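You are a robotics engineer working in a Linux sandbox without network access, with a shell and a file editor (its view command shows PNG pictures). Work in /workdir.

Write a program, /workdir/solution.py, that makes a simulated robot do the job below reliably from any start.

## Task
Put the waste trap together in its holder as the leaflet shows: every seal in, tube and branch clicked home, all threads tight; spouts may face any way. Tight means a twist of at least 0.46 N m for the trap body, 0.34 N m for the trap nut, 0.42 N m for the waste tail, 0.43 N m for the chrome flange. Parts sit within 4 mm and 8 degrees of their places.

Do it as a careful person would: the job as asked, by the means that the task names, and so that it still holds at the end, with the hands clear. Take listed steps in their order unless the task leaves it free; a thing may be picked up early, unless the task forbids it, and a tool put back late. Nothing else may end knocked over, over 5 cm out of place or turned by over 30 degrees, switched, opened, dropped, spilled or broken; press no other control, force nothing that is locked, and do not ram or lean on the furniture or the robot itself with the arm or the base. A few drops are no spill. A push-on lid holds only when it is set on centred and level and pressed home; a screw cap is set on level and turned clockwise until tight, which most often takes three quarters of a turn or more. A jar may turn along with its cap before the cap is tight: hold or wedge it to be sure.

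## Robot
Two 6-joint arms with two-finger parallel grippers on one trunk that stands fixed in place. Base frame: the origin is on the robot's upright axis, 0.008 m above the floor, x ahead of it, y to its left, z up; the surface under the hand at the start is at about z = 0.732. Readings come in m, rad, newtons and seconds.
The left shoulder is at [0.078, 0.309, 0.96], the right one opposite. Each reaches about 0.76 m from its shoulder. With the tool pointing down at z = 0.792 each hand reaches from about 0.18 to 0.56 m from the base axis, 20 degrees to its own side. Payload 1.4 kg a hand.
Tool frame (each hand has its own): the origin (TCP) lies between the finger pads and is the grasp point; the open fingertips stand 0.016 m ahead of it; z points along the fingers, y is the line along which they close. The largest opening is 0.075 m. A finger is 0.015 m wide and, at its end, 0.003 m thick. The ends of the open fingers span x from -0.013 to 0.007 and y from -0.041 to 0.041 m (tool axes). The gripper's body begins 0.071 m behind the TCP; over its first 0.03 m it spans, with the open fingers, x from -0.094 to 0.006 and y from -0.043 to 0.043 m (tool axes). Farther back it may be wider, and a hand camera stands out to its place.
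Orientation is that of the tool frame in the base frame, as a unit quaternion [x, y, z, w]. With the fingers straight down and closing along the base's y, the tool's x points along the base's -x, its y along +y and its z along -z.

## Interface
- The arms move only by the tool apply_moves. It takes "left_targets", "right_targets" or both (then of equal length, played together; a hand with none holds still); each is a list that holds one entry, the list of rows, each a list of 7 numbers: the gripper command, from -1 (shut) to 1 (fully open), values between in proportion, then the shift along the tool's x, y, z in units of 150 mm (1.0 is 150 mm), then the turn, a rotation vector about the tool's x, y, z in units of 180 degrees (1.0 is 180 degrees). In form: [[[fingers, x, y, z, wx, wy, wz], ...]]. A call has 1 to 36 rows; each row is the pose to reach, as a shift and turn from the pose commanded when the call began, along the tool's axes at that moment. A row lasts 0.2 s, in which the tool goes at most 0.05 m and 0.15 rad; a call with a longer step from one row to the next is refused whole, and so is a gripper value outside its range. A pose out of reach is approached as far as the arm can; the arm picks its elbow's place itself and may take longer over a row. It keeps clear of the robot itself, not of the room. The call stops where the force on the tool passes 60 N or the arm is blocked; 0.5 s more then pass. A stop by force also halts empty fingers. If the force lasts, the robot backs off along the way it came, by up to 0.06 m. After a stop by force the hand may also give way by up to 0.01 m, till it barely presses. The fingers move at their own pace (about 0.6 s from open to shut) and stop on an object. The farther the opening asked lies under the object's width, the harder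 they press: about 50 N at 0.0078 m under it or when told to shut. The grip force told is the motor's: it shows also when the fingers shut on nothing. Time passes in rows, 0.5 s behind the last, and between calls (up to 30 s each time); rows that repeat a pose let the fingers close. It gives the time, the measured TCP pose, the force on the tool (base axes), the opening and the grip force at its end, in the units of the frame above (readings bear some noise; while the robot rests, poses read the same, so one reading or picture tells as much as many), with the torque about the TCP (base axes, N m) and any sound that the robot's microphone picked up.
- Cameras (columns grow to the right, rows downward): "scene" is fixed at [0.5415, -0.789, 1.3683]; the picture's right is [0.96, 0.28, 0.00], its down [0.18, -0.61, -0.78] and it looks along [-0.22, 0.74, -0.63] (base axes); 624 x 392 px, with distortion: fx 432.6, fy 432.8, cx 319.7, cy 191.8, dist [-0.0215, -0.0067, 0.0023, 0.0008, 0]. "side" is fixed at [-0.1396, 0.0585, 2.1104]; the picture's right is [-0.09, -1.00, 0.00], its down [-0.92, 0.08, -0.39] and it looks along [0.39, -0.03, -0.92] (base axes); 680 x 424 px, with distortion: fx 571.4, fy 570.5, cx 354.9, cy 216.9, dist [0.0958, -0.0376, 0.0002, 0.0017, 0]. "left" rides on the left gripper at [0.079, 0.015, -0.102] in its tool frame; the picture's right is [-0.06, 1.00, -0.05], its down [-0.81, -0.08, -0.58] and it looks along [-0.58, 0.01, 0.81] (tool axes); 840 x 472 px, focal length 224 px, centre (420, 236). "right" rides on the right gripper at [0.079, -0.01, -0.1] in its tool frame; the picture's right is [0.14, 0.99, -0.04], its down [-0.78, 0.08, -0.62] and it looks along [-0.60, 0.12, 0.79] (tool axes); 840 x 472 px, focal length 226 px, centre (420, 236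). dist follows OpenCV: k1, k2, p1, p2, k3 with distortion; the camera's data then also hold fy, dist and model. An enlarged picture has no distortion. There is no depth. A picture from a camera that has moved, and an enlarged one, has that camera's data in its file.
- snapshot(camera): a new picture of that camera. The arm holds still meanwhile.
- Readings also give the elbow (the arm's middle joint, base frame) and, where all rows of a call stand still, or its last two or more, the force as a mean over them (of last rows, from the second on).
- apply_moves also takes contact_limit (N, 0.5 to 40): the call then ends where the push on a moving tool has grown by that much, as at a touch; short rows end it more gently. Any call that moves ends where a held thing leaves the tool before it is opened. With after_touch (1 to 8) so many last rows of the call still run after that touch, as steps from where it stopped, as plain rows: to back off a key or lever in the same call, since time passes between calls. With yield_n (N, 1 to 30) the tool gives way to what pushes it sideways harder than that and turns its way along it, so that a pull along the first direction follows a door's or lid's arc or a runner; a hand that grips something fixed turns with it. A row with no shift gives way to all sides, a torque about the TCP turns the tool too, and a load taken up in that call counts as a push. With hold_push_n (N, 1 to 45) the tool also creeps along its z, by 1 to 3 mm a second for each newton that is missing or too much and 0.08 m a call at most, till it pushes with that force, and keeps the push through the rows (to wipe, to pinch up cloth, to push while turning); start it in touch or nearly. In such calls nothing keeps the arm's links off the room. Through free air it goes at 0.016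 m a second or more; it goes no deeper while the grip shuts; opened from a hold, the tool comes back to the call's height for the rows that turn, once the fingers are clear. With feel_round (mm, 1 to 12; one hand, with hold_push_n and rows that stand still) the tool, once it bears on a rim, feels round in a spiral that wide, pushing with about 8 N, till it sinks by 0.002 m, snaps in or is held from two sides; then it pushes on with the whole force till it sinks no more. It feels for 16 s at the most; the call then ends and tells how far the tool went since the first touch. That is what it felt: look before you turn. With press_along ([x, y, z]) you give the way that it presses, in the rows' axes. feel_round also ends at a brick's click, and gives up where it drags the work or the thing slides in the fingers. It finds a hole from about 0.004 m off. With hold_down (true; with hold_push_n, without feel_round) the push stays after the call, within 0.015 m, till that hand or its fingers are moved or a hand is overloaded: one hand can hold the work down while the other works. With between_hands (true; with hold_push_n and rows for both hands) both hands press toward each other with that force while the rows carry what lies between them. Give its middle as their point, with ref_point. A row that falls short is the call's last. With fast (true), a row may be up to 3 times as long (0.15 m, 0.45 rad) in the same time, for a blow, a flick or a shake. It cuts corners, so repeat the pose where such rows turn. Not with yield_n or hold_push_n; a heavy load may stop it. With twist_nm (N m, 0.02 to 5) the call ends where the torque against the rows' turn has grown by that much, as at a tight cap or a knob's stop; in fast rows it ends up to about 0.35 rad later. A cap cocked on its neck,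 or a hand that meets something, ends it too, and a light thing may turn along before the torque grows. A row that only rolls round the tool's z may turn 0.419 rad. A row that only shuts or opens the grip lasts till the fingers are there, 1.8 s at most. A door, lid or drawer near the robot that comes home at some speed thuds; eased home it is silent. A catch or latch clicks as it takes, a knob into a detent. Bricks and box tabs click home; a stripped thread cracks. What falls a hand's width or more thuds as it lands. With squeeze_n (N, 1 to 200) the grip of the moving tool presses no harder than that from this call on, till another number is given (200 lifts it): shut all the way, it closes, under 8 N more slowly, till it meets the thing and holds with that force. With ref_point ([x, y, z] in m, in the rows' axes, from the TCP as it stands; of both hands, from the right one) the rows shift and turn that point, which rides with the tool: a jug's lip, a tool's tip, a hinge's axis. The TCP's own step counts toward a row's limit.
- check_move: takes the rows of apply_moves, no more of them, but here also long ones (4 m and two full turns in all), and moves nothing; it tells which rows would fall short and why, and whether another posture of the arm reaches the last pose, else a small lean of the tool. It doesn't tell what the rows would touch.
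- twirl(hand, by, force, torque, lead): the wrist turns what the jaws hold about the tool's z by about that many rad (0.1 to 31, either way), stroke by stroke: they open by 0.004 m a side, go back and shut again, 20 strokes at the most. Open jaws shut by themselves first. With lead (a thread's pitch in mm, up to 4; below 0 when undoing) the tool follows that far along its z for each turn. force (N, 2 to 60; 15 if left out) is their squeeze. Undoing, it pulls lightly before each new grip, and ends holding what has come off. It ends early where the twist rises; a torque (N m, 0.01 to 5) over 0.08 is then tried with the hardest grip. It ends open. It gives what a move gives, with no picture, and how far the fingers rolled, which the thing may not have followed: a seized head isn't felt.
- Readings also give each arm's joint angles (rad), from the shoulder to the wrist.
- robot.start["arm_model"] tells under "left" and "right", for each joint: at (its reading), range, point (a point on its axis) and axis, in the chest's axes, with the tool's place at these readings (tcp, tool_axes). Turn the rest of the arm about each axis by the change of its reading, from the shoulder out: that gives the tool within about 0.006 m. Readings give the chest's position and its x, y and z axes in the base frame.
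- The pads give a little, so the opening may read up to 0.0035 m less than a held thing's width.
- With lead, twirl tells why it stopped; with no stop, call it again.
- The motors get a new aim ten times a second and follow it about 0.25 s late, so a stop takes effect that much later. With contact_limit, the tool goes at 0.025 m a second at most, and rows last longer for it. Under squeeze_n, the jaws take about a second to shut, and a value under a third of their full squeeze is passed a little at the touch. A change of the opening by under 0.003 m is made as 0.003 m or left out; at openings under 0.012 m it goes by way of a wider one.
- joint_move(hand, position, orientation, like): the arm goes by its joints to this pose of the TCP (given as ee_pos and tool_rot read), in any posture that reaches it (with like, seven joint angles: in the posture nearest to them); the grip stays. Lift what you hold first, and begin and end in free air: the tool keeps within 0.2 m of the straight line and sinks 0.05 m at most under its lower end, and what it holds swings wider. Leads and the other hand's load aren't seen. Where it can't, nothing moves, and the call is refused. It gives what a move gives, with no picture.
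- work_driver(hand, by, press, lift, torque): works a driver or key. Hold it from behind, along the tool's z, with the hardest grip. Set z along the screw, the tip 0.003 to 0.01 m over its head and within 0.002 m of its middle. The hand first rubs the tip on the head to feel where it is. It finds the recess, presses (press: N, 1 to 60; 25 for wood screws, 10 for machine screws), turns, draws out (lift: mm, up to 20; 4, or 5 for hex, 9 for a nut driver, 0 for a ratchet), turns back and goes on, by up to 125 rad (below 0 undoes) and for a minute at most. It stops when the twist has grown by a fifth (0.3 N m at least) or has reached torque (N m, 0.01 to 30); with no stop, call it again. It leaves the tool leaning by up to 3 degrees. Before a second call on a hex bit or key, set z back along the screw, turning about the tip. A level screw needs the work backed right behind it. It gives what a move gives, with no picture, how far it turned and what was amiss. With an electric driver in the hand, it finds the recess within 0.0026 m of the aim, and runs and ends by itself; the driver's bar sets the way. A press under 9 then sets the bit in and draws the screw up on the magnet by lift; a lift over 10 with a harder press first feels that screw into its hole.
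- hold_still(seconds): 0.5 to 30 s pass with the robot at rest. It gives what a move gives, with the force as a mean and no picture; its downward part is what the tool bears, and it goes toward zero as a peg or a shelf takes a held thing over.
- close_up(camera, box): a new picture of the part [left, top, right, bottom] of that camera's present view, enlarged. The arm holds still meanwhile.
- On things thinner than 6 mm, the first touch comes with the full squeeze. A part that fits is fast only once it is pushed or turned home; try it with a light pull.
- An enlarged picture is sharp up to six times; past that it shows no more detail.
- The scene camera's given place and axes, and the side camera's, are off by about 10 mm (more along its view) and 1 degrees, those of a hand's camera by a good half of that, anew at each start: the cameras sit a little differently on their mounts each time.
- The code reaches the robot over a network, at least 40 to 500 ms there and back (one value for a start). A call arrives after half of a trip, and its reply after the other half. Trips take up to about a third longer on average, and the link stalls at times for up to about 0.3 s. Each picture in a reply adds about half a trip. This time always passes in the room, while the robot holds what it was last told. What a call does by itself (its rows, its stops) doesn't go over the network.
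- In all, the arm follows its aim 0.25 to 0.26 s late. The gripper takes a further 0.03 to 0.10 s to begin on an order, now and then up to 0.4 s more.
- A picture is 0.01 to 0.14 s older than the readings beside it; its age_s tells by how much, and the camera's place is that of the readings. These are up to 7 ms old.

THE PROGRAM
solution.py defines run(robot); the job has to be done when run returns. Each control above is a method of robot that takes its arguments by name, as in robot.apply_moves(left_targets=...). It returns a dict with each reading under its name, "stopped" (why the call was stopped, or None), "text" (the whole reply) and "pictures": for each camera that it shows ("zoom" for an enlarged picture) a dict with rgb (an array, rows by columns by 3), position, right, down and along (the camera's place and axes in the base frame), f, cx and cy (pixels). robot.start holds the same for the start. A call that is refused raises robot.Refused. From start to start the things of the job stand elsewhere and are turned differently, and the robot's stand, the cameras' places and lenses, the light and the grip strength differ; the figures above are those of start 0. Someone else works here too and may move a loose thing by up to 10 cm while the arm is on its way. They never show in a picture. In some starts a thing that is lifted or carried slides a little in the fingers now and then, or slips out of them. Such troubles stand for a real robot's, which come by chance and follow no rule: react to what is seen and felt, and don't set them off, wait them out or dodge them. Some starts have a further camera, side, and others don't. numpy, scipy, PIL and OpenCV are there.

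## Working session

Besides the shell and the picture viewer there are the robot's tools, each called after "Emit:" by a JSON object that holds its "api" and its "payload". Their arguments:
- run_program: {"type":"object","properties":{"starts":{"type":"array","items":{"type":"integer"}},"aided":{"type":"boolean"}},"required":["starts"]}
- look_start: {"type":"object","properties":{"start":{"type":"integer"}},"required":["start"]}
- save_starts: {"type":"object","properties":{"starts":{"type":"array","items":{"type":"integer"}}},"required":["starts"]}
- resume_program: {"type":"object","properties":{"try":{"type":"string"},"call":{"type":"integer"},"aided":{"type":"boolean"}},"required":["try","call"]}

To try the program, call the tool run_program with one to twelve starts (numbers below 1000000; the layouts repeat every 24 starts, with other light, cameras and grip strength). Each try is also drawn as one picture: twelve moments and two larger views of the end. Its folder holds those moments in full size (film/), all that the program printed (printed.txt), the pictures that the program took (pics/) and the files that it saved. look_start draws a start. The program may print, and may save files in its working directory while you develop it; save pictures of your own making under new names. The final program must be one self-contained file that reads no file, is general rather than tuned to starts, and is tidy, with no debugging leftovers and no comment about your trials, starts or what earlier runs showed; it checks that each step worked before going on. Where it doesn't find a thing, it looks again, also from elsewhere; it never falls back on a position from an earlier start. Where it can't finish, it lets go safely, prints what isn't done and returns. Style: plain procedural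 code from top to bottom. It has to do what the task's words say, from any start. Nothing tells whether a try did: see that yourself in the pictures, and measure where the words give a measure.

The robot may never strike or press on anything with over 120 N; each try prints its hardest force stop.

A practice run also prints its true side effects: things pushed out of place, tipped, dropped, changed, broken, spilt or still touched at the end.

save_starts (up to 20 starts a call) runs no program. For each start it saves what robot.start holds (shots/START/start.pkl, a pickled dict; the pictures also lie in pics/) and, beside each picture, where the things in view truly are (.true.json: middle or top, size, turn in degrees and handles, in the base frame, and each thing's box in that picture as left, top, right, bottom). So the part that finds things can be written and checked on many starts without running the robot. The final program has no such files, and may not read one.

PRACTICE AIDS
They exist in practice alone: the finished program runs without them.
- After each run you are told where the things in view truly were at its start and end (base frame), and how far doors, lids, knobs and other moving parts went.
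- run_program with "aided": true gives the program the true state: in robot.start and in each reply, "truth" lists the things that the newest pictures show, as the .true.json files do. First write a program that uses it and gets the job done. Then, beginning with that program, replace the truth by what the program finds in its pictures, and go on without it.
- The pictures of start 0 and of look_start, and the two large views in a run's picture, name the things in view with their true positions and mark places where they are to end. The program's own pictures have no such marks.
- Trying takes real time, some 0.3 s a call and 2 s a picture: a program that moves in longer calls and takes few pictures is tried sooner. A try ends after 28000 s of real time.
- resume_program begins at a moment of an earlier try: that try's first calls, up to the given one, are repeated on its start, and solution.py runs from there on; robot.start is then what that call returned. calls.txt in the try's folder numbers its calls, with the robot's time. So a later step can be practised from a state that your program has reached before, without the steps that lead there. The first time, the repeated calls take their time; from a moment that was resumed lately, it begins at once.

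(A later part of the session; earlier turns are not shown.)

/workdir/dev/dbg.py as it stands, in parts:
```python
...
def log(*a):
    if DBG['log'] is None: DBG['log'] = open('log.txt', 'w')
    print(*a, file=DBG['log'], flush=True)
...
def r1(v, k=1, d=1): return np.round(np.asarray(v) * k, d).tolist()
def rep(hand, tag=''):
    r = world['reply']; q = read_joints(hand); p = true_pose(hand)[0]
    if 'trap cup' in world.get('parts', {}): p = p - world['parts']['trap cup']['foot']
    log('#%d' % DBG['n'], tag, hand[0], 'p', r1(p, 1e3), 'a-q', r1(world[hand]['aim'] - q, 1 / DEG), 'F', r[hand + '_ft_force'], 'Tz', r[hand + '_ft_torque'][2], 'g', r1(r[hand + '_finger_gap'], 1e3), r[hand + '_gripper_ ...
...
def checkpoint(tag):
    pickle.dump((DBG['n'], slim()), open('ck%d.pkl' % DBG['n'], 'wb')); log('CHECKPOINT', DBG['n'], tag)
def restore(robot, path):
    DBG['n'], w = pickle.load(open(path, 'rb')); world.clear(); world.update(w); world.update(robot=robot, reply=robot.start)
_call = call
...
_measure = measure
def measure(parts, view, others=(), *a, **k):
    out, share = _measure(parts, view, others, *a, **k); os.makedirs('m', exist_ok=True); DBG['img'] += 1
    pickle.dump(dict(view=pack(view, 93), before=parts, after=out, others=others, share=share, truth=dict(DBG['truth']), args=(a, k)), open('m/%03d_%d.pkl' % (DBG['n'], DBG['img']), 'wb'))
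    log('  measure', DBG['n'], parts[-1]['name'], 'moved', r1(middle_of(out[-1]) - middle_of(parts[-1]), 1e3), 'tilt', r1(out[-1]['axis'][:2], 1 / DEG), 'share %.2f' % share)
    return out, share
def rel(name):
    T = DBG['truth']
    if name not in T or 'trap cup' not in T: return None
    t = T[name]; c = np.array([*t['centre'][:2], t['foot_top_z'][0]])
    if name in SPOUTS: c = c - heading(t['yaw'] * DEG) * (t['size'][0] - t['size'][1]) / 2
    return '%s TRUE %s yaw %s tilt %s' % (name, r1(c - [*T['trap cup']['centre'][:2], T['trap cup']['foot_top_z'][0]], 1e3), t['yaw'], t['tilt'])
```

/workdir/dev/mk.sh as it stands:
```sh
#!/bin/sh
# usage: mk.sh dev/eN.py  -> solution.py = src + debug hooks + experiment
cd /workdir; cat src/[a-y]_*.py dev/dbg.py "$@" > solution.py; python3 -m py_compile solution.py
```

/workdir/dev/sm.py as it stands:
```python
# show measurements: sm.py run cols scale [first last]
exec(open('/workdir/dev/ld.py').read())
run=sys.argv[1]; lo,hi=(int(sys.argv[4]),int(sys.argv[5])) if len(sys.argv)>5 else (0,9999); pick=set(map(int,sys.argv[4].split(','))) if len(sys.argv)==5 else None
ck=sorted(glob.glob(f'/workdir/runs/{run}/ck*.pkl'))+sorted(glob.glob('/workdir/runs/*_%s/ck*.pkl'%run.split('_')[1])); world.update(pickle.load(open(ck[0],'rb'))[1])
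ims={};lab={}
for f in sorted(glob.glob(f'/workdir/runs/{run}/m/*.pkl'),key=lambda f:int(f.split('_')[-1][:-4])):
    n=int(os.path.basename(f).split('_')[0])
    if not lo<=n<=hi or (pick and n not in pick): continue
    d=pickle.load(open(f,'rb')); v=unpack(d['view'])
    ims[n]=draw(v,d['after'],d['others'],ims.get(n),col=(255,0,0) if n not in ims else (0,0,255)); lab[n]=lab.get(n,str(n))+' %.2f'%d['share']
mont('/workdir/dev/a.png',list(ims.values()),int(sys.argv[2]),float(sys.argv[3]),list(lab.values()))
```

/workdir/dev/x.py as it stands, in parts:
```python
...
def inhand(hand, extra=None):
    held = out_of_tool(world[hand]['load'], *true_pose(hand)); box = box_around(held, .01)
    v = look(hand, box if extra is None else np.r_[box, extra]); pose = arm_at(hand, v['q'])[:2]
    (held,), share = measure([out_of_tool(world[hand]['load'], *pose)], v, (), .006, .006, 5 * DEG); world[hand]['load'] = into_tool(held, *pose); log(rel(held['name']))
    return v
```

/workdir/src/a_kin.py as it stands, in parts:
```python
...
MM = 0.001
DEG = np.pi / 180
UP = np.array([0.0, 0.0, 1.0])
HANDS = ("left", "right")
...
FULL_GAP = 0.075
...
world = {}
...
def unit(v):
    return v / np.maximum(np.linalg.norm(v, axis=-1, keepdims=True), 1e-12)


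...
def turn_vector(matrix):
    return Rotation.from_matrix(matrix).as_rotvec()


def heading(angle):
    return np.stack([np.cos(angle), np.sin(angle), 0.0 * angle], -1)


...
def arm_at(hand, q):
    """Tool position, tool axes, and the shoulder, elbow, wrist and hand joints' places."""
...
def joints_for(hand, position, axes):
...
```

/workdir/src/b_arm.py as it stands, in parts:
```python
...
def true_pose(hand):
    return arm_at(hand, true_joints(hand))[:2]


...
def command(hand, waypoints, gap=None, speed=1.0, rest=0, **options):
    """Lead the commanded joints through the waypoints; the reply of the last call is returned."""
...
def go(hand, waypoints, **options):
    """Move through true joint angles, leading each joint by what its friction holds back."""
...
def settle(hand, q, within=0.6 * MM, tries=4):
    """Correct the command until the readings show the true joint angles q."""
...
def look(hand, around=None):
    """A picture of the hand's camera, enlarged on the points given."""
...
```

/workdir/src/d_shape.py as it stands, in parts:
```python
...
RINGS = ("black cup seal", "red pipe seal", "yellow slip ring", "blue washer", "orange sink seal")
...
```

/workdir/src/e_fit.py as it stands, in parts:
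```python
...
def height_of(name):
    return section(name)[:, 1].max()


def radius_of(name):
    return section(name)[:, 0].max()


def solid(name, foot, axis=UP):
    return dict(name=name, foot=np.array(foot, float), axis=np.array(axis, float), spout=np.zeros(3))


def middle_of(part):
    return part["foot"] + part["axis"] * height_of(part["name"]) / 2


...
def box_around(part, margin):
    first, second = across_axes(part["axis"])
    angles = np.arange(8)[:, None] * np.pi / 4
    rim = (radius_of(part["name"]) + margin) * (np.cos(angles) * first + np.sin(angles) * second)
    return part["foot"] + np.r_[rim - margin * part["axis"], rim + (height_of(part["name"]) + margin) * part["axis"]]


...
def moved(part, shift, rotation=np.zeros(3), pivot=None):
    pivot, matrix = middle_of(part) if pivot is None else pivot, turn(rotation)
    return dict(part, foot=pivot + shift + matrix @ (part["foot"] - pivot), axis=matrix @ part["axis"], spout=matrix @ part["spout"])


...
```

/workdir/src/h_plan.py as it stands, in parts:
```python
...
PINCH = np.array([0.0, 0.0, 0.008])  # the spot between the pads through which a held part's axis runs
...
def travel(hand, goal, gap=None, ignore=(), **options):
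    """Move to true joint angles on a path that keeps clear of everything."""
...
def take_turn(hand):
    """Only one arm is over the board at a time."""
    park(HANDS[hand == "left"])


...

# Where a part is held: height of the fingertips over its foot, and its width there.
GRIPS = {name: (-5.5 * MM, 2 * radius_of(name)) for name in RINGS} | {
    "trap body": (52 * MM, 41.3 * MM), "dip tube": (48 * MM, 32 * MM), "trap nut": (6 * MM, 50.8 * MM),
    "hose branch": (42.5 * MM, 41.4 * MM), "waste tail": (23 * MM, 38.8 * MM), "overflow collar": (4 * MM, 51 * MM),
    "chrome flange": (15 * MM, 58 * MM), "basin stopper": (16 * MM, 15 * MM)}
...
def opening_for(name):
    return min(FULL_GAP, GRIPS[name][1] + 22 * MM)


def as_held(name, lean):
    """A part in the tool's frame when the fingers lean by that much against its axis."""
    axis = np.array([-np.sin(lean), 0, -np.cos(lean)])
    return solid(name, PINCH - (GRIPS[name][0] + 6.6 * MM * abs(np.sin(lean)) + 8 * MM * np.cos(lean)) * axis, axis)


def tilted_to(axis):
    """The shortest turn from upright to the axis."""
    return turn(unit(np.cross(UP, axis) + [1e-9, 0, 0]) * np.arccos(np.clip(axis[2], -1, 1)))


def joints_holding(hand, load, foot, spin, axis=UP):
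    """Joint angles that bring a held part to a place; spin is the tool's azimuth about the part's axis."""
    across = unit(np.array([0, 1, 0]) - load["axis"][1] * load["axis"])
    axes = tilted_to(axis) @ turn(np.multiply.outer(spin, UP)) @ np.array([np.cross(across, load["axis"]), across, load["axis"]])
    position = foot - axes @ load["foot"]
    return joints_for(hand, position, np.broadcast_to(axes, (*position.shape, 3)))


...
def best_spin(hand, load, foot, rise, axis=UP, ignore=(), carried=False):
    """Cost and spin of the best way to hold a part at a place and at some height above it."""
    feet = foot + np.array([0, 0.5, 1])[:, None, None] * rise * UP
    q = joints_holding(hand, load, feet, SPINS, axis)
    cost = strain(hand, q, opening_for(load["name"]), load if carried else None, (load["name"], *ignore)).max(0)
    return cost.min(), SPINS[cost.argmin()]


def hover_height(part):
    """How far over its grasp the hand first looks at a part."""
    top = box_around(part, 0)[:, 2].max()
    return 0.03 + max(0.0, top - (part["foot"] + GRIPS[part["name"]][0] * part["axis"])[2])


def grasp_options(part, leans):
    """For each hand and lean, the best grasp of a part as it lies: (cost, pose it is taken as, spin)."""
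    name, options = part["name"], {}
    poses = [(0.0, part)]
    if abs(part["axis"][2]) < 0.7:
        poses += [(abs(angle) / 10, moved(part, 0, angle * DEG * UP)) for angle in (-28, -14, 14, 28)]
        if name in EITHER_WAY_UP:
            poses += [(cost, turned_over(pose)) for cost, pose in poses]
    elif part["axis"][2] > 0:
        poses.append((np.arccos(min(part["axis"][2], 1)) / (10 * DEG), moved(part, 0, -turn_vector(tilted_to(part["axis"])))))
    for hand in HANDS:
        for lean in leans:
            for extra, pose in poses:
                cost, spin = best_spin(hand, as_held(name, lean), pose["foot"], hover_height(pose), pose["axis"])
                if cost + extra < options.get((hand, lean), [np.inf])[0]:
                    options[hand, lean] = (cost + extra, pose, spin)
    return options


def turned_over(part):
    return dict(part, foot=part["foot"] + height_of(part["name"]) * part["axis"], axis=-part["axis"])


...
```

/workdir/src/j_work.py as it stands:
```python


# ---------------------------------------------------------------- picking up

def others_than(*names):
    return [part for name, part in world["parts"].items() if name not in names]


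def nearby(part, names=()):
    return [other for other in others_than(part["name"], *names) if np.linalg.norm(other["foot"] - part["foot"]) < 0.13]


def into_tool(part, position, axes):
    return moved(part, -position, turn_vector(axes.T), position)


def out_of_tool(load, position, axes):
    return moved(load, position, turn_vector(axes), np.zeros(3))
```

View /workdir/dev/a.png

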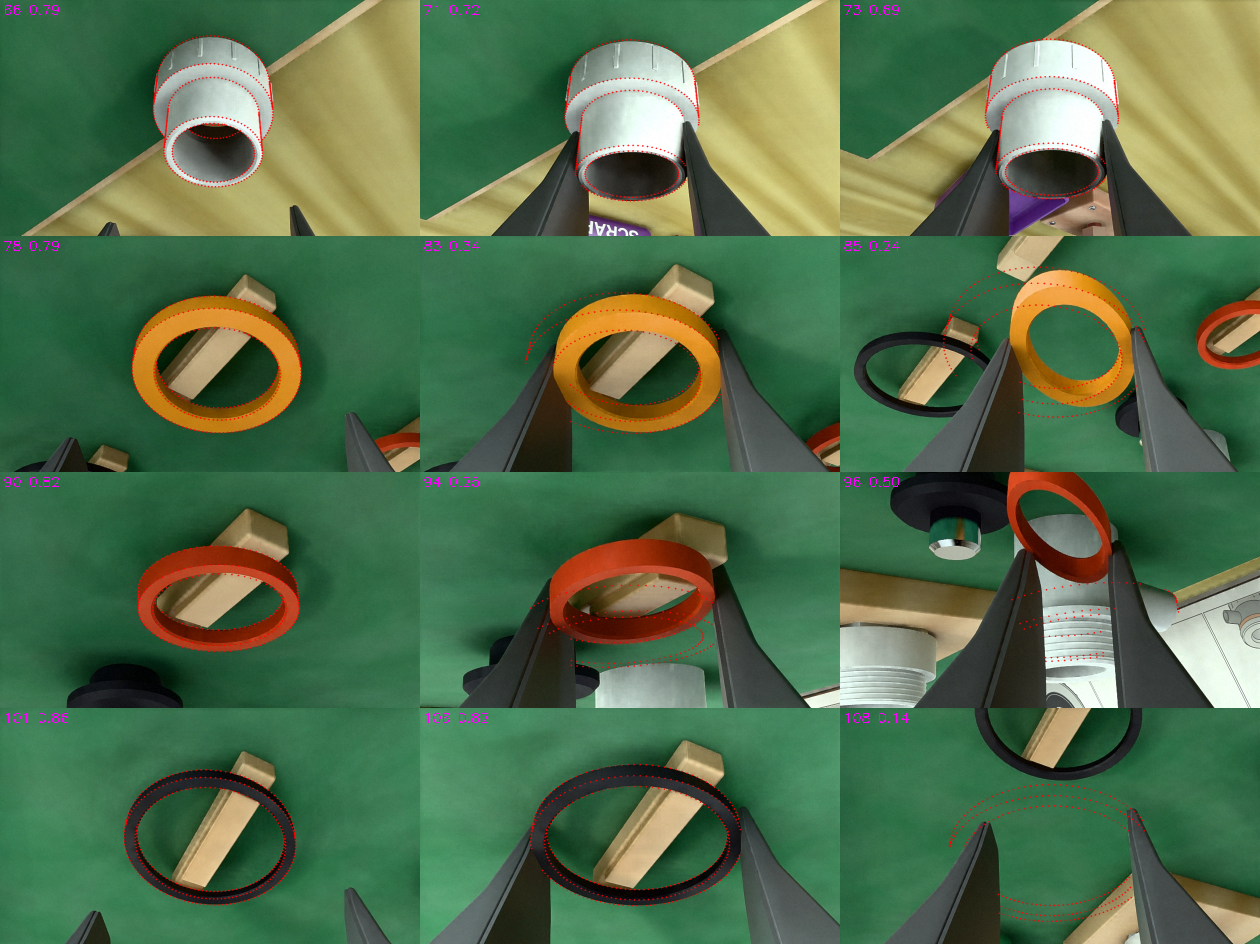

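```bash
cd /workdir; cat > dev/e6.py <<'EOF'
def rpick(name, hand, lean, how, dspin=0, tip=0):
    part = world['parts'][name]; _, pose, spin = grasp_options(part, [lean])[hand, lean]; load = as_held(name, lean); spin += dspin * DEG
    take_turn(hand); travel(hand, joints_holding(hand, load, pose['foot'] + hover_height(pose) * UP, spin, pose['axis']), gap=opening_for(name), rest=2)
    v = look(hand, box_around(part, .012)); (part,), share = _measure([part], v, nearby(part), .012, .012, 3 * DEG); world['parts'][name] = part
    log('==', rel(name), 'spin', round(spin / DEG), how)
    at = lambda dz: joints_holding(hand, load, part['foot'] + (dz + tip) * UP, spin)
    go(hand, [at(.02), at(.008), at(0)], speed=.5); settle(hand, at(0), 1 * MM, 2); world[hand]['load'] = load
    def sq(h):
        if h < 0: r = command(hand, [], gap=GRIPS[name][1] + h * MM, rest=3, squeeze_n=200)
        else: r = command(hand, [], gap=0, rest=5, squeeze_n=h)
        log('  squeeze', h, 'gap', r[hand + '_finger_gap'], r[hand + '_gripper_force'])
    sq(how[0]); r = go(hand, [at(.01), at(.03)], speed=.5, rest=1); rep(hand, 'lifted'); inhand(hand)
    if not r['stopped']:
        for h in how[1:]: sq(h)
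        if how[1:]: inhand(hand)
        go(hand, [at(.015), at(.002)], speed=.5)
    command(hand, [], gap=opening_for(name), rest=1, squeeze_n=200); go(hand, [at(.05)]); world[hand]['load'] = None
def run(robot):
    restore(robot, '/workdir/runs/009_start0/ck63.pkl'); l = 15 * DEG
    rpick('black cup seal', 'left', l, [4]); rpick('black cup seal', 'left', l, [4]); rpick('black cup seal', 'left', l, [3, 6], -35)
    rpick('orange sink seal', 'left', l, [1, 2, 4]); rpick('red pipe seal', 'left', l, [-1.5, -4.5])
    rpick('yellow slip ring', 'right', l, [2, 6, 15]); rpick('blue washer', 'right', l, [2, 6, 15])
EOF
dev/mk.sh dev/x.py dev/e6.py
```

```text
(no output)
```

Emit:
{"api": "resume_program", "payload": {"try": "009_start0", "call": 63, "aided": true}}

```text
start 0: the program ran to its end; ended at 247 s after 87 calls; force stops 0; side effects: none; picture: runs/014_start0/film.png
truly, at the start (base frame, m): black cup seal middle [0.354, 0.116, 0.753], turned -95.0 degrees; red pipe seal middle [0.469, 0.196, 0.753], turned -106.0 degrees; yellow slip ring middle [0.292, -0.231, 0.753], turned -83.0 degrees; blue washer middle [0.368, -0.338, 0.753], turned 91.0 degrees; overflow collar middle [0.471, -0.38, 0.753], turned -71.0 degrees; orange sink seal middle [0.379, 0.215, 0.754], turned -108.0 degrees; basin stopper middle [0.462, 0.126, 0.757], turned 157.0 degrees; trap body middle [0.453, -0.124, 0.775], turned -47.0 degrees; dip tube middle [0.563, 0.231, 0.759], turned -1.0 degrees; trap nut middle [0.309, -0.168, 0.755], turned -14.0 degrees; hose branch middle [0.526, 0.086, 0.771], turned -9.0 degrees; waste tail middle [0.463, 0.345, 0.764], turned -130.0 degrees; chrome flange middle [0.352, -0.079, 0.757], turned 10.0 degrees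; trap cup middle [0.459, -0.029, 0.769], turned -101.0 degrees; green work board middle [0.417, -0.021, 0.745], turned -101.0 degrees; numbered head middle [0.643, 0.528, 0.841], turned -101.0 degrees
truly, at the end (base frame, m): black cup seal middle [0.346, 0.119, 0.752], turned -101.0 degrees; red pipe seal middle [0.466, 0.197, 0.753], turned -106.0 degrees; yellow slip ring middle [0.285, -0.223, 0.752], turned -83.0 degrees; blue washer middle [0.366, -0.33, 0.75], turned 97.0 degrees; overflow collar middle [0.471, -0.381, 0.753], turned -71.0 degrees; orange sink seal middle [0.376, 0.215, 0.754], turned -107.0 degrees; basin stopper middle [0.461, 0.126, 0.757], turned 157.0 degrees; trap body middle [0.453, -0.124, 0.775], turned -47.0 degrees; dip tube middle [0.563, 0.232, 0.759], turned 51.0 degrees; trap nut middle [0.308, -0.168, 0.755], turned -14.0 degrees; hose branch middle [0.525, 0.086, 0.771], turned -9.0 degrees; waste tail middle [0.461, 0.345, 0.764], turned -130.0 degrees; chrome flange middle [0.351, -0.079, 0.757], turned 10.0 degrees; trap cup middle [0.458, -0.03, 0.769], turned -101.0 degrees; green work board middle [0.417, -0.022, 0.745], turned -101.0 degrees; leaflet middle [0.711, -0.079, 0.865], turned -100.0 degrees
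```

```bash
cd /workdir; R=$(ls runs | tail -1); echo $R; cut -c1-175 runs/$R/log.txt; python3 dev/sm.py $R 4 0.45
```

```text
014_start0
== black cup seal TRUE [-105.0, 145.0, 8.0] yaw -95.0 tilt 0 spin -68 [4]
  squeeze 4 gap 0.0583 6.9
#71 lifted l p [-106.4, 143.9, 51.2] a-q [0.0, 0.0, 0.0, 0.0, 0.0, 0.0] F [-0.4, -0.5, -0.7] Tz 0.0 g 40.8 0.1  stopped in row 3 (left hand): the held thing left the tool; the
  measure 72 black cup seal moved [-6.3, 0.0, 1.6] tilt [-0.2, -0.1] share 0.09
black cup seal TRUE [-107.0, 147.0, 8.0] yaw -102.0 tilt 0
== black cup seal TRUE [-107.0, 147.0, 8.0] yaw -102.0 tilt 0 spin -68 [4]
  squeeze 4 gap 0.0583 6.2
#81 lifted l p [-105.7, 146.2, 49.4] a-q [0.0, 0.0, 0.0, 0.0, 0.0, 0.0] F [-0.7, -0.4, -0.1] Tz 0.01 g 45.4 0.2  stopped in row 3 (left hand): the held thing left the tool; th
  measure 82 black cup seal moved [3.7, -3.8, 1.1] tilt [-0.0, 0.9] share 0.09
black cup seal TRUE [-109.0, 149.0, 5.0] yaw -103.0 tilt 6
== black cup seal TRUE [-109.0, 149.0, 8.0] yaw -103.0 tilt 0 spin -103 [3, 6]
  squeeze 3 gap 0.0586 6.0
#91 lifted l p [-106.4, 149.6, 52.2] a-q [0.0, 0.0, 0.0, 0.0, 0.0, 0.0] F [0.9, -1.2, 0.0] Tz -0.03 g 39.7 0.1  stopped in row 3 (left hand): the held thing left the tool; the
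  measure 92 black cup seal moved [-3.8, -5.2, 0.9] tilt [1.1, -0.4] share 0.08
black cup seal TRUE [-112.0, 148.0, 0.0] yaw -101.0 tilt 15
== orange sink seal TRUE [-80.0, 244.0, 8.0] yaw -108.0 tilt 0 spin -60 [1, 2, 4]
  squeeze 1 gap 0.0473 2.0
#101 lifted l p [-76.3, 244.6, 54.2] a-q [-0.0, -0.4, 0.0, -0.0, 0.2, -0.3] F [-0.1, -0.7, -0.9] Tz 0.03 g 38.3 2.4  
  measure 102 orange sink seal moved [-2.8, -1.0, -4.7] tilt [-1.3, 0.3] share 0.21
orange sink seal TRUE [-76.0, 243.0, 36.0] yaw -105.0 tilt 1
  squeeze 2 gap 0.0383 2.7
  squeeze 4 gap 0.0383 2.3
  measure 105 orange sink seal moved [-1.3, -1.3, -0.7] tilt [-3.2, 0.8] share 0.24
orange sink seal TRUE [-76.0, 243.0, 36.0] yaw -105.0 tilt 1
== red pipe seal TRUE [10.0, 225.0, 8.0] yaw -106.0 tilt 0 spin -76 [-1.5, -4.5]
  squeeze -1.5 gap 0.0381 0.2
#115 lifted l p [8.9, 227.3, 47.0] a-q [-0.1, -1.0, -0.4, 0.3, 0.1, -0.1] F [0.7, 0.4, 0.1] Tz 0.01 g 38.1 0.0  
  measure 116 red pipe seal moved [0.1, 4.9, 1.2] tilt [2.5, -2.6] share 0.29
red pipe seal TRUE [9.0, 226.0, 12.0] yaw -106.0 tilt 7
  squeeze -4.5 gap 0.0351 0.1
  measure 118 red pipe seal moved [0.2, 0.1, 0.3] tilt [2.9, -2.3] share 0.20
red pipe seal TRUE [8.0, 226.0, 8.0] yaw -106.0 tilt 0
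== yellow slip ring TRUE [-167.0, -203.0, 8.0] yaw -82.0 tilt 0 spin 52 [2, 6, 15]
  squeeze 2 gap 0.0386 5.5
#129 lifted r p [-173.5, -195.3, 53.5] a-q [-1.6, 0.0, -1.4, 1.1, 0.1, -0.5] F [0.3, -0.7, -0.2] Tz 0.02 g 38.6 5.2  
  measure 130 yellow slip ring moved [1.1, 1.5, 0.5] tilt [-0.5, -1.7] share 0.72
yellow slip ring TRUE [-170.0, -194.0, 38.0] yaw -81.0 tilt 1
  squeeze 6 gap 0.0386 5.1
  squeeze 15 gap 0.0383 13.7
  measure 133 yellow slip ring moved [-0.0, -0.1, 0.1] tilt [-0.3, -1.6] share 0.68
yellow slip ring TRUE [-170.0, -195.0, 38.0] yaw -81.0 tilt 1
== blue washer TRUE [-90.0, -310.0, 8.0] yaw 91.0 tilt 0 spin 44 [2, 6, 15]
  squeeze 2 gap 0.0502 5.0
#143 lifted r p [-95.6, -304.2, 50.1] a-q [-1.3, -0.5, -1.2, 0.8, -0.2, -0.2] F [-0.4, -0.2, -2.2] Tz 0.03 g 50.2 4.8  
  measure 144 blue washer moved [1.0, 1.1, 2.1] tilt [-1.2, -1.7] share 0.78
blue washer TRUE [-91.0, -301.0, 38.0] yaw 96.0 tilt 2
  squeeze 6 gap 0.0502 4.9
  squeeze 15 gap 0.0497 13.3
  measure 147 blue washer moved [0.0, -0.0, -0.0] tilt [-1.3, -1.7] share 0.75
blue washer TRUE [-91.0, -301.0, 38.0] yaw 96.0 tilt 2
```

View /workdir/dev/a.png

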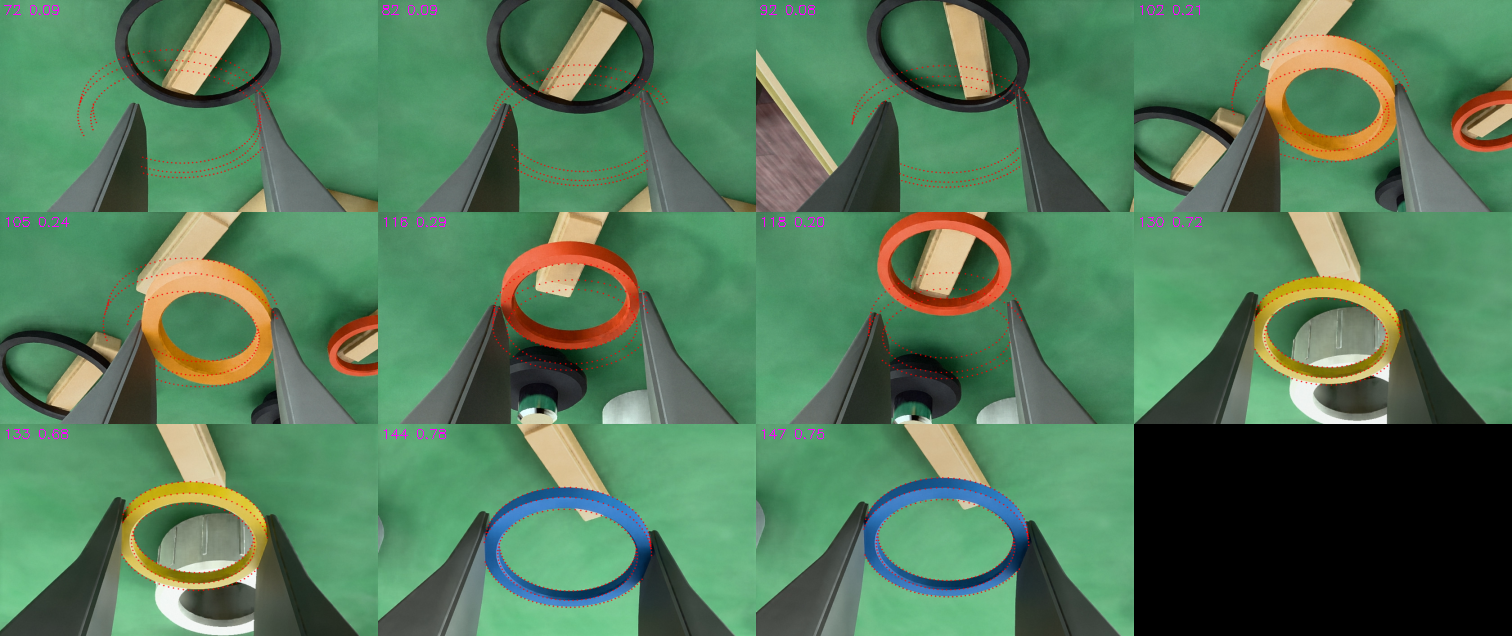

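```bash
cd /workdir
python3 - <<'EOF'
s=open('src/h_plan.py').read()
i=s.index('# Where a part is held'); j=s.index('def tilted_to')
s=s[:i]+'''# Where a part is held: height of the fingertips over its foot, and its width there. Rubber seals are held by the wall.
GRIPS = {name: (height * MM, width * MM) for name, (height, width) in {
    "black cup seal": (-1.5, 3.6), "trap body": (52, 41.3), "dip tube": (48, 32), "red pipe seal": (-1, 3.4),
    "yellow slip ring": (-4.5, 40), "trap nut": (6, 50.8), "hose branch": (42.5, 41.4), "blue washer": (-4.5, 51),
    "waste tail": (23, 38.8), "overflow collar": (4, 51), "orange sink seal": (0, 6.9), "chrome flange": (15, 58),
    "basin stopper": (16, 15)}.items()}
RUBBER = ("black cup seal", "red pipe seal", "orange sink seal")
EITHER_WAY_UP = (*RINGS, "dip tube", "overflow collar")


def opening_for(name):
    return min(FULL_GAP, GRIPS[name][1] + (11 if name in RUBBER else 22) * MM)


def as_held(name, lean, side=0):
    """A part in the tool's frame when the fingers lean by that much against its axis; a seal stands out to one side."""
    axis = np.array([-np.sin(lean), 0, -np.cos(lean)])
    height = GRIPS[name][0] + 6.6 * MM * abs(np.sin(lean)) + 8 * MM * np.cos(lean)
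    aside = side * (radius_of(name) - GRIPS[name][1] / 2)
    return dict(solid(name, PINCH - height * axis + [0, aside, 0], axis), lean=lean, side=side)


def ways_to_hold(name, leans):
    return [as_held(name, lean * DEG, side) for lean in leans for side in ((-1, 1) if name in RUBBER else (0,))]


'''+s[j:]
i=s.index('def grasp_options'); j=s.index('def turned_over')
s=s[:i]+'''def best_grasp(hand, load, part):
    """The best way to get a part as it lies into this hold: cost, the pose that it is taken to have, and spin."""
    poses = [(0.0, part)]
    if abs(part["axis"][2]) < 0.7:
        poses += [(abs(angle) / 10, moved(part, 0, angle * DEG * UP)) for angle in (-28, -14, 14, 28)]
        if part["name"] in EITHER_WAY_UP:
            poses += [(cost, turned_over(pose)) for cost, pose in poses]
    elif 0 < part["axis"][2] < np.cos(3 * DEG):
        poses.append((np.arccos(part["axis"][2]) / (10 * DEG), moved(part, 0, -turn_vector(tilted_to(part["axis"])))))
    options = []
    for extra, pose in poses:
        cost, spin = best_spin(hand, load, pose["foot"], hover_height(pose), pose["axis"])
        options.append((cost + extra, pose, spin))
    return min(options, key=lambda option: option[0])


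'''+s[j:]
open('src/h_plan.py','w').write(s)
s=open('src/d_shape.py').read()
s+='''# In the leaflet's order: the part on which each one sits, and the height of its foot over that one's foot, in mm.
SEATS = {"black cup seal": ("trap cup", 37.8), "trap body": ("trap cup", 41.8), "dip tube": ("trap body", 35),
         "red pipe seal": ("trap body", 65), "yellow slip ring": ("trap body", 70), "trap nut": ("trap body", 53.2),
         "hose branch": ("dip tube", 50), "blue washer": ("hose branch", 41), "waste tail": ("hose branch", 45),
         "overflow collar": ("waste tail", 19), "orange sink seal": ("waste tail", 39), "chrome flange": ("waste tail", 25),
         "basin stopper": ("chrome flange", 18.2)}
GOES_INSIDE = ("dip tube", "chrome flange", "basin stopper")
'''
open('src/d_shape.py','w').write(s)
s=open('src/b_arm.py').read()
s=s.replace("world.update(robot=robot, reply=robot.start)","world.update(robot=robot, reply=robot.start, fitted=[\"trap cup\"])")
open('src/b_arm.py','w').write(s)
EOF
cat >> src/j_work.py <<'EOF'


def rise_of(name):
    """Height of a fitted part's foot over the cup's."""
    return rise_of(SEATS[name][0]) + SEATS[name][1] * MM if name in SEATS else 0.0


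def stack():
    return [world["parts"][name] for name in world["fitted"]]


def stack_top():
    return max((part["foot"] + height_of(part["name"]) * part["axis"] for part in stack()), key=lambda top: top[2])


def seat_of(name):
    base = world["parts"][SEATS[name][0]]
    return base["foot"] + SEATS[name][1] * MM * base["axis"]


def plan_fitting(part):
    """The cheapest way to carry a part from where it lies onto the trap: cost, hand and hold."""
    name, options = part["name"], []
    for hand in HANDS:
        for load in ways_to_hold(name, range(0, 56, 5)):
            cost = fitting_spin(hand, load)[0] + (load["lean"] / (30 * DEG) - 0.5) ** 2
            options.append((cost + best_grasp(hand, load, part)[0] if cost < np.inf else cost, hand, load))
    return min(options, key=lambda option: option[0])


def fitting_spin(hand, load):
    top = stack_top()
    depth = 0.0 if load["name"] in RUBBER else (top - seat_of(load["name"]))[2]
    return best_spin(hand, load, top - depth * UP, depth + 0.015, ignore=world["fitted"])


def see_load(hand, view):
    """Measure where the held part sits in the fingers."""
    pose = arm_at(hand, view["q"])[:2]
    (held,), share = measure([out_of_tool(world[hand]["load"], *pose)], view, (), 6 * MM, 6 * MM, 5 * DEG)
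    world[hand]["load"] = into_tool(held, *pose)
    return share


def see_stack(view, others=()):
    """Measure where the top of the trap stands for the hand that looks."""
    parts = stack()
    upper = [part for part in parts if (stack_top() - middle_of(part))[2] < 0.05]
    found, share = measure(upper, view, others, 10 * MM, 10 * MM)
    for part in parts:
        world["parts"][part["name"]] = moved(part, middle_of(found[-1]) - middle_of(upper[-1]))
    return share


def pick(hand, load):
    name = load["name"]
    part = world["parts"][name]
    _, pose, spin = best_grasp(hand, load, part)
    take_turn(hand)
    travel(hand, joints_holding(hand, load, pose["foot"] + hover_height(pose) * UP, spin, pose["axis"]), gap=opening_for(name), rest=2)
    (part,), share = measure([part], look(hand, box_around(part, 0.012)), nearby(part), 0.012, 0.012, 3 * DEG)
    world["parts"][name] = part
    path = [joints_holding(hand, load, part["foot"] + rise * UP, spin, part["axis"]) for rise in (0.05, 0.02, 0.008, 0)]
    go(hand, path[1:], speed=0.5)
    settle(hand, path[-1], 1 * MM, 2)
    command(hand, [], gap=0, rest=1, squeeze_n=SQUEEZE.get(name, 200))
    world[hand]["load"] = dict(load, spout=part["spout"] @ true_pose(hand)[1])
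    del world["parts"][name]
    go(hand, path[2::-1], speed=0.5, rest=1)


SQUEEZE = {}
EOF
sed -i "s/world.update(w); world.update(robot=robot, reply=robot.start)/world.update(w); world.update(robot=robot, reply=robot.start); world.setdefault('fitted', ['trap cup'])/" dev/dbg.py
cat > dev/x.py <<'EOF'
def inhand(hand, with_stack=False, keep=True):
    held = out_of_tool(world[hand]['load'], *true_pose(hand)); box = box_around(held, .01); old = world[hand]['load']
    v = look(hand, np.r_[box, box_around(solid('trap nut', stack_top() - .03 * UP), .012)] if with_stack else box); see_load(hand, v)
    if with_stack and keep: see_stack(v, [out_of_tool(world[hand]['load'], *true_pose(hand))])
    log(rel(held['name']), 'EST', r1(out_of_tool(world[hand]['load'], *true_pose(hand))['foot'] - world['parts']['trap cup']['foot'], 1e3))
    if not keep: world[hand]['load'] = old
def check(hand, name):
    p = solid(name, seat_of(name)); v = look(hand, box_around(p, .02)); measure([p], v, [q for q in stack() if q['name'] != name]); log(rel(name))
def tplace(hand, tilt=8, off=3, deep=3, pull=3, end=0, step=True):
    load = world[hand]['load']; name = load['name']; c, spin = fitting_spin(hand, load)
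    travel(hand, joints_holding(hand, load, stack_top() + .014 * UP, spin), rest=2); rep(hand, 'hover'); inhand(hand, True); load = world[hand]['load']
    low = load['side'] * heading(spin + np.pi / 2) if load['side'] else -heading(spin); sg = -1 if name in GOES_INSIDE else 1; top = stack_top()
    at = lambda o, z, t: joints_holding(hand, load, top + MM * (sg * o * low + z * UP), spin, unit(UP + np.tan(t * DEG) * low))
    go(hand, [at(off, 8, tilt)], speed=.5); settle(hand, at(off, 8, tilt), 1 * MM, 2); rep(hand, 'ready')
    phases = [[at(off, z, tilt) for z in np.linspace(5, -deep, 4)], [at(o, -deep, tilt) for o in np.linspace(off, -pull, 4)[1:]]]
    if end: phases.append([at(-pull * (1 - s), -deep - s * end, tilt * (1 - s)) for s in (.25, .5, .75, 1)])
    for ph in phases if step else [sum(phases, [])]:
        go(hand, ph); rep(hand, 'phase'); inhand(hand, True, False)
    return at, spin
def release(hand, at):
    name = world[hand]['load']['name']; command(hand, [], gap=opening_for(name), rest=1); world[hand]['load'] = None
    p, R = true_pose(hand); go(hand, [joints_for(hand, p + z * UP, R) for z in (.01, .03)], rest=1); check(hand, name)
EOF
cat > dev/e6.py <<'EOF'
def run(robot):
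    restore(robot, '/workdir/runs/009_start0/ck63.pkl')
    name = 'black cup seal'; c, hand, load = plan_fitting(world['parts'][name]); log(c, hand, load['lean'] / DEG, load['side'])
    pick(hand, load); rep(hand, 'picked'); inhand(hand); checkpoint('picked')
    at, spin = tplace(hand, tilt=8, off=2.5, deep=3, pull=2.5); release(hand, at); checkpoint('placed')
EOF
dev/mk.sh dev/x.py dev/e6.py; cat > dev/last.sh <<'EOF'
#!/bin/sh
cd /workdir; R=$(ls runs | tail -1); echo $R; cut -c1-${3:-180} runs/$R/log.txt; [ -n "$1" ] && python3 dev/sm.py $R $1 $2; true
EOF
chmod +x dev/last.sh
```

```text
(no output)
```

Emit:
{"api": "resume_program", "payload": {"try": "009_start0", "call": 63, "aided": true}}

```text
start 0: the program ran to its end; ended at 155 s after 20 calls; force stops 0; side effects: none; picture: runs/015_start0/film.png
truly, at the start (base frame, m): black cup seal middle [0.354, 0.116, 0.753], turned -95.0 degrees; red pipe seal middle [0.469, 0.196, 0.753], turned -106.0 degrees; yellow slip ring middle [0.292, -0.231, 0.753], turned -83.0 degrees; blue washer middle [0.368, -0.338, 0.753], turned 91.0 degrees; overflow collar middle [0.471, -0.38, 0.753], turned -71.0 degrees; orange sink seal middle [0.379, 0.215, 0.754], turned -108.0 degrees; basin stopper middle [0.462, 0.126, 0.757], turned 157.0 degrees; trap body middle [0.453, -0.124, 0.775], turned -47.0 degrees; dip tube middle [0.563, 0.231, 0.759], turned -1.0 degrees; trap nut middle [0.309, -0.168, 0.755], turned -14.0 degrees; hose branch middle [0.526, 0.086, 0.771], turned -9.0 degrees; waste tail middle [0.463, 0.345, 0.764], turned -130.0 degrees; chrome flange middle [0.352, -0.079, 0.757], turned 10.0 degrees; trap cup middle [0.459, -0.029, 0.769], turned -101.0 degrees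; green work board middle [0.417, -0.021, 0.745], turned -101.0 degrees; numbered head middle [0.643, 0.528, 0.841], turned -101.0 degrees
truly, at the end (base frame, m): black cup seal middle [0.46, -0.03, 0.79], turned -139.0 degrees; red pipe seal middle [0.469, 0.196, 0.753], turned -106.0 degrees; yellow slip ring middle [0.292, -0.231, 0.753], turned -83.0 degrees; blue washer middle [0.368, -0.338, 0.753], turned 91.0 degrees; overflow collar middle [0.471, -0.38, 0.753], turned -71.0 degrees; orange sink seal middle [0.379, 0.215, 0.754], turned -108.0 degrees; basin stopper middle [0.462, 0.126, 0.757], turned 157.0 degrees; trap body middle [0.453, -0.124, 0.775], turned -47.0 degrees; dip tube middle [0.564, 0.232, 0.759], turned 51.0 degrees; trap nut middle [0.309, -0.168, 0.755], turned -14.0 degrees; hose branch middle [0.526, 0.086, 0.771], turned -9.0 degrees; waste tail middle [0.463, 0.345, 0.764], turned -130.0 degrees; chrome flange middle [0.352, -0.079, 0.757], turned 10.0 degrees; trap cup middle [0.459, -0.029, 0.769], turned -102.0 degrees; green work board middle [0.417, -0.021, 0.745], turned -101.0 degrees; leaflet middle [0.711, -0.079, 0.865], turned -100.0 degrees
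```

```bash
/workdir/dev/last.sh 3 0.6
```

```text
015_start0
0.16792794737829203 right 14.999999999999998 -1
  measure 65 black cup seal moved [-0.9, 2.9, -1.8] tilt [0.5, -0.9] share 0.84
#70 picked r p [-133.8, 152.2, 71.0] a-q [0.0, -1.0, -0.7, 0.5, -0.1, -0.1] F [0.2, 0.9, -0.3] Tz 0.01 g 3.8 50.4  
  measure 71 black cup seal moved [-0.4, 1.3, 4.5] tilt [-0.3, -0.8] share 0.84
black cup seal TRUE [-107.0, 146.0, 57.0] yaw -99.0 tilt 1 EST [-107.0, 148.9, 59.4]
CHECKPOINT 71 picked
#72 hover r p [-18.1, 15.9, 72.0] a-q [0.2, -0.4, -0.2, 0.3, -0.5, 0.6] F [1.8, 1.2, 0.2] Tz -0.01 g 3.8 50.0  
  measure 73 black cup seal moved [0.1, 0.0, -0.1] tilt [0.3, 0.0] share 0.84
  measure 73 trap cup moved [-0.7, -0.2, -1.6] tilt [0.2, -0.3] share 0.56
black cup seal TRUE [0.0, -4.0, 61.0] yaw -139.0 tilt 1 EST [0.9, -3.8, 61.9]
#76 ready r p [-16.4, 15.3, 72.8] a-q [-0.2, 0.3, 0.7, 0.1, -0.2, 0.0] F [-2.1, -0.5, -0.8] Tz -0.01 g 3.8 49.9  
#77 phase r p [-16.2, 17.3, 69.7] a-q [-0.1, 1.0, 0.7, -1.0, -0.1, -0.0] F [0.4, -0.4, 5.6] Tz 0.05 g 3.8 50.5  
  measure 78 black cup seal moved [-0.0, 0.0, -0.0] tilt [4.6, -6.7] share 0.79
black cup seal TRUE [2.0, -3.0, 50.0] yaw -139.0 tilt 8 EST [1.1, -1.0, 54.4]
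#79 phase r p [-16.9, 19.0, 69.9] a-q [0.5, 0.3, 0.7, -1.0, -0.2, 0.1] F [0.3, -0.8, 3.2] Tz 0.01 g 3.8 50.2  
  measure 80 black cup seal moved [-0.0, 0.0, -0.1] tilt [4.7, -6.9] share 0.83
black cup seal TRUE [2.0, -2.0, 50.0] yaw -139.0 tilt 8 EST [0.3, 0.6, 54.5]
  measure 83 black cup seal moved [-1.2, 1.2, 1.2] tilt [-0.0, 0.0] share 0.47
black cup seal TRUE [1.0, -1.0, 35.0] yaw -139.0 tilt 17
CHECKPOINT 83 placed
```

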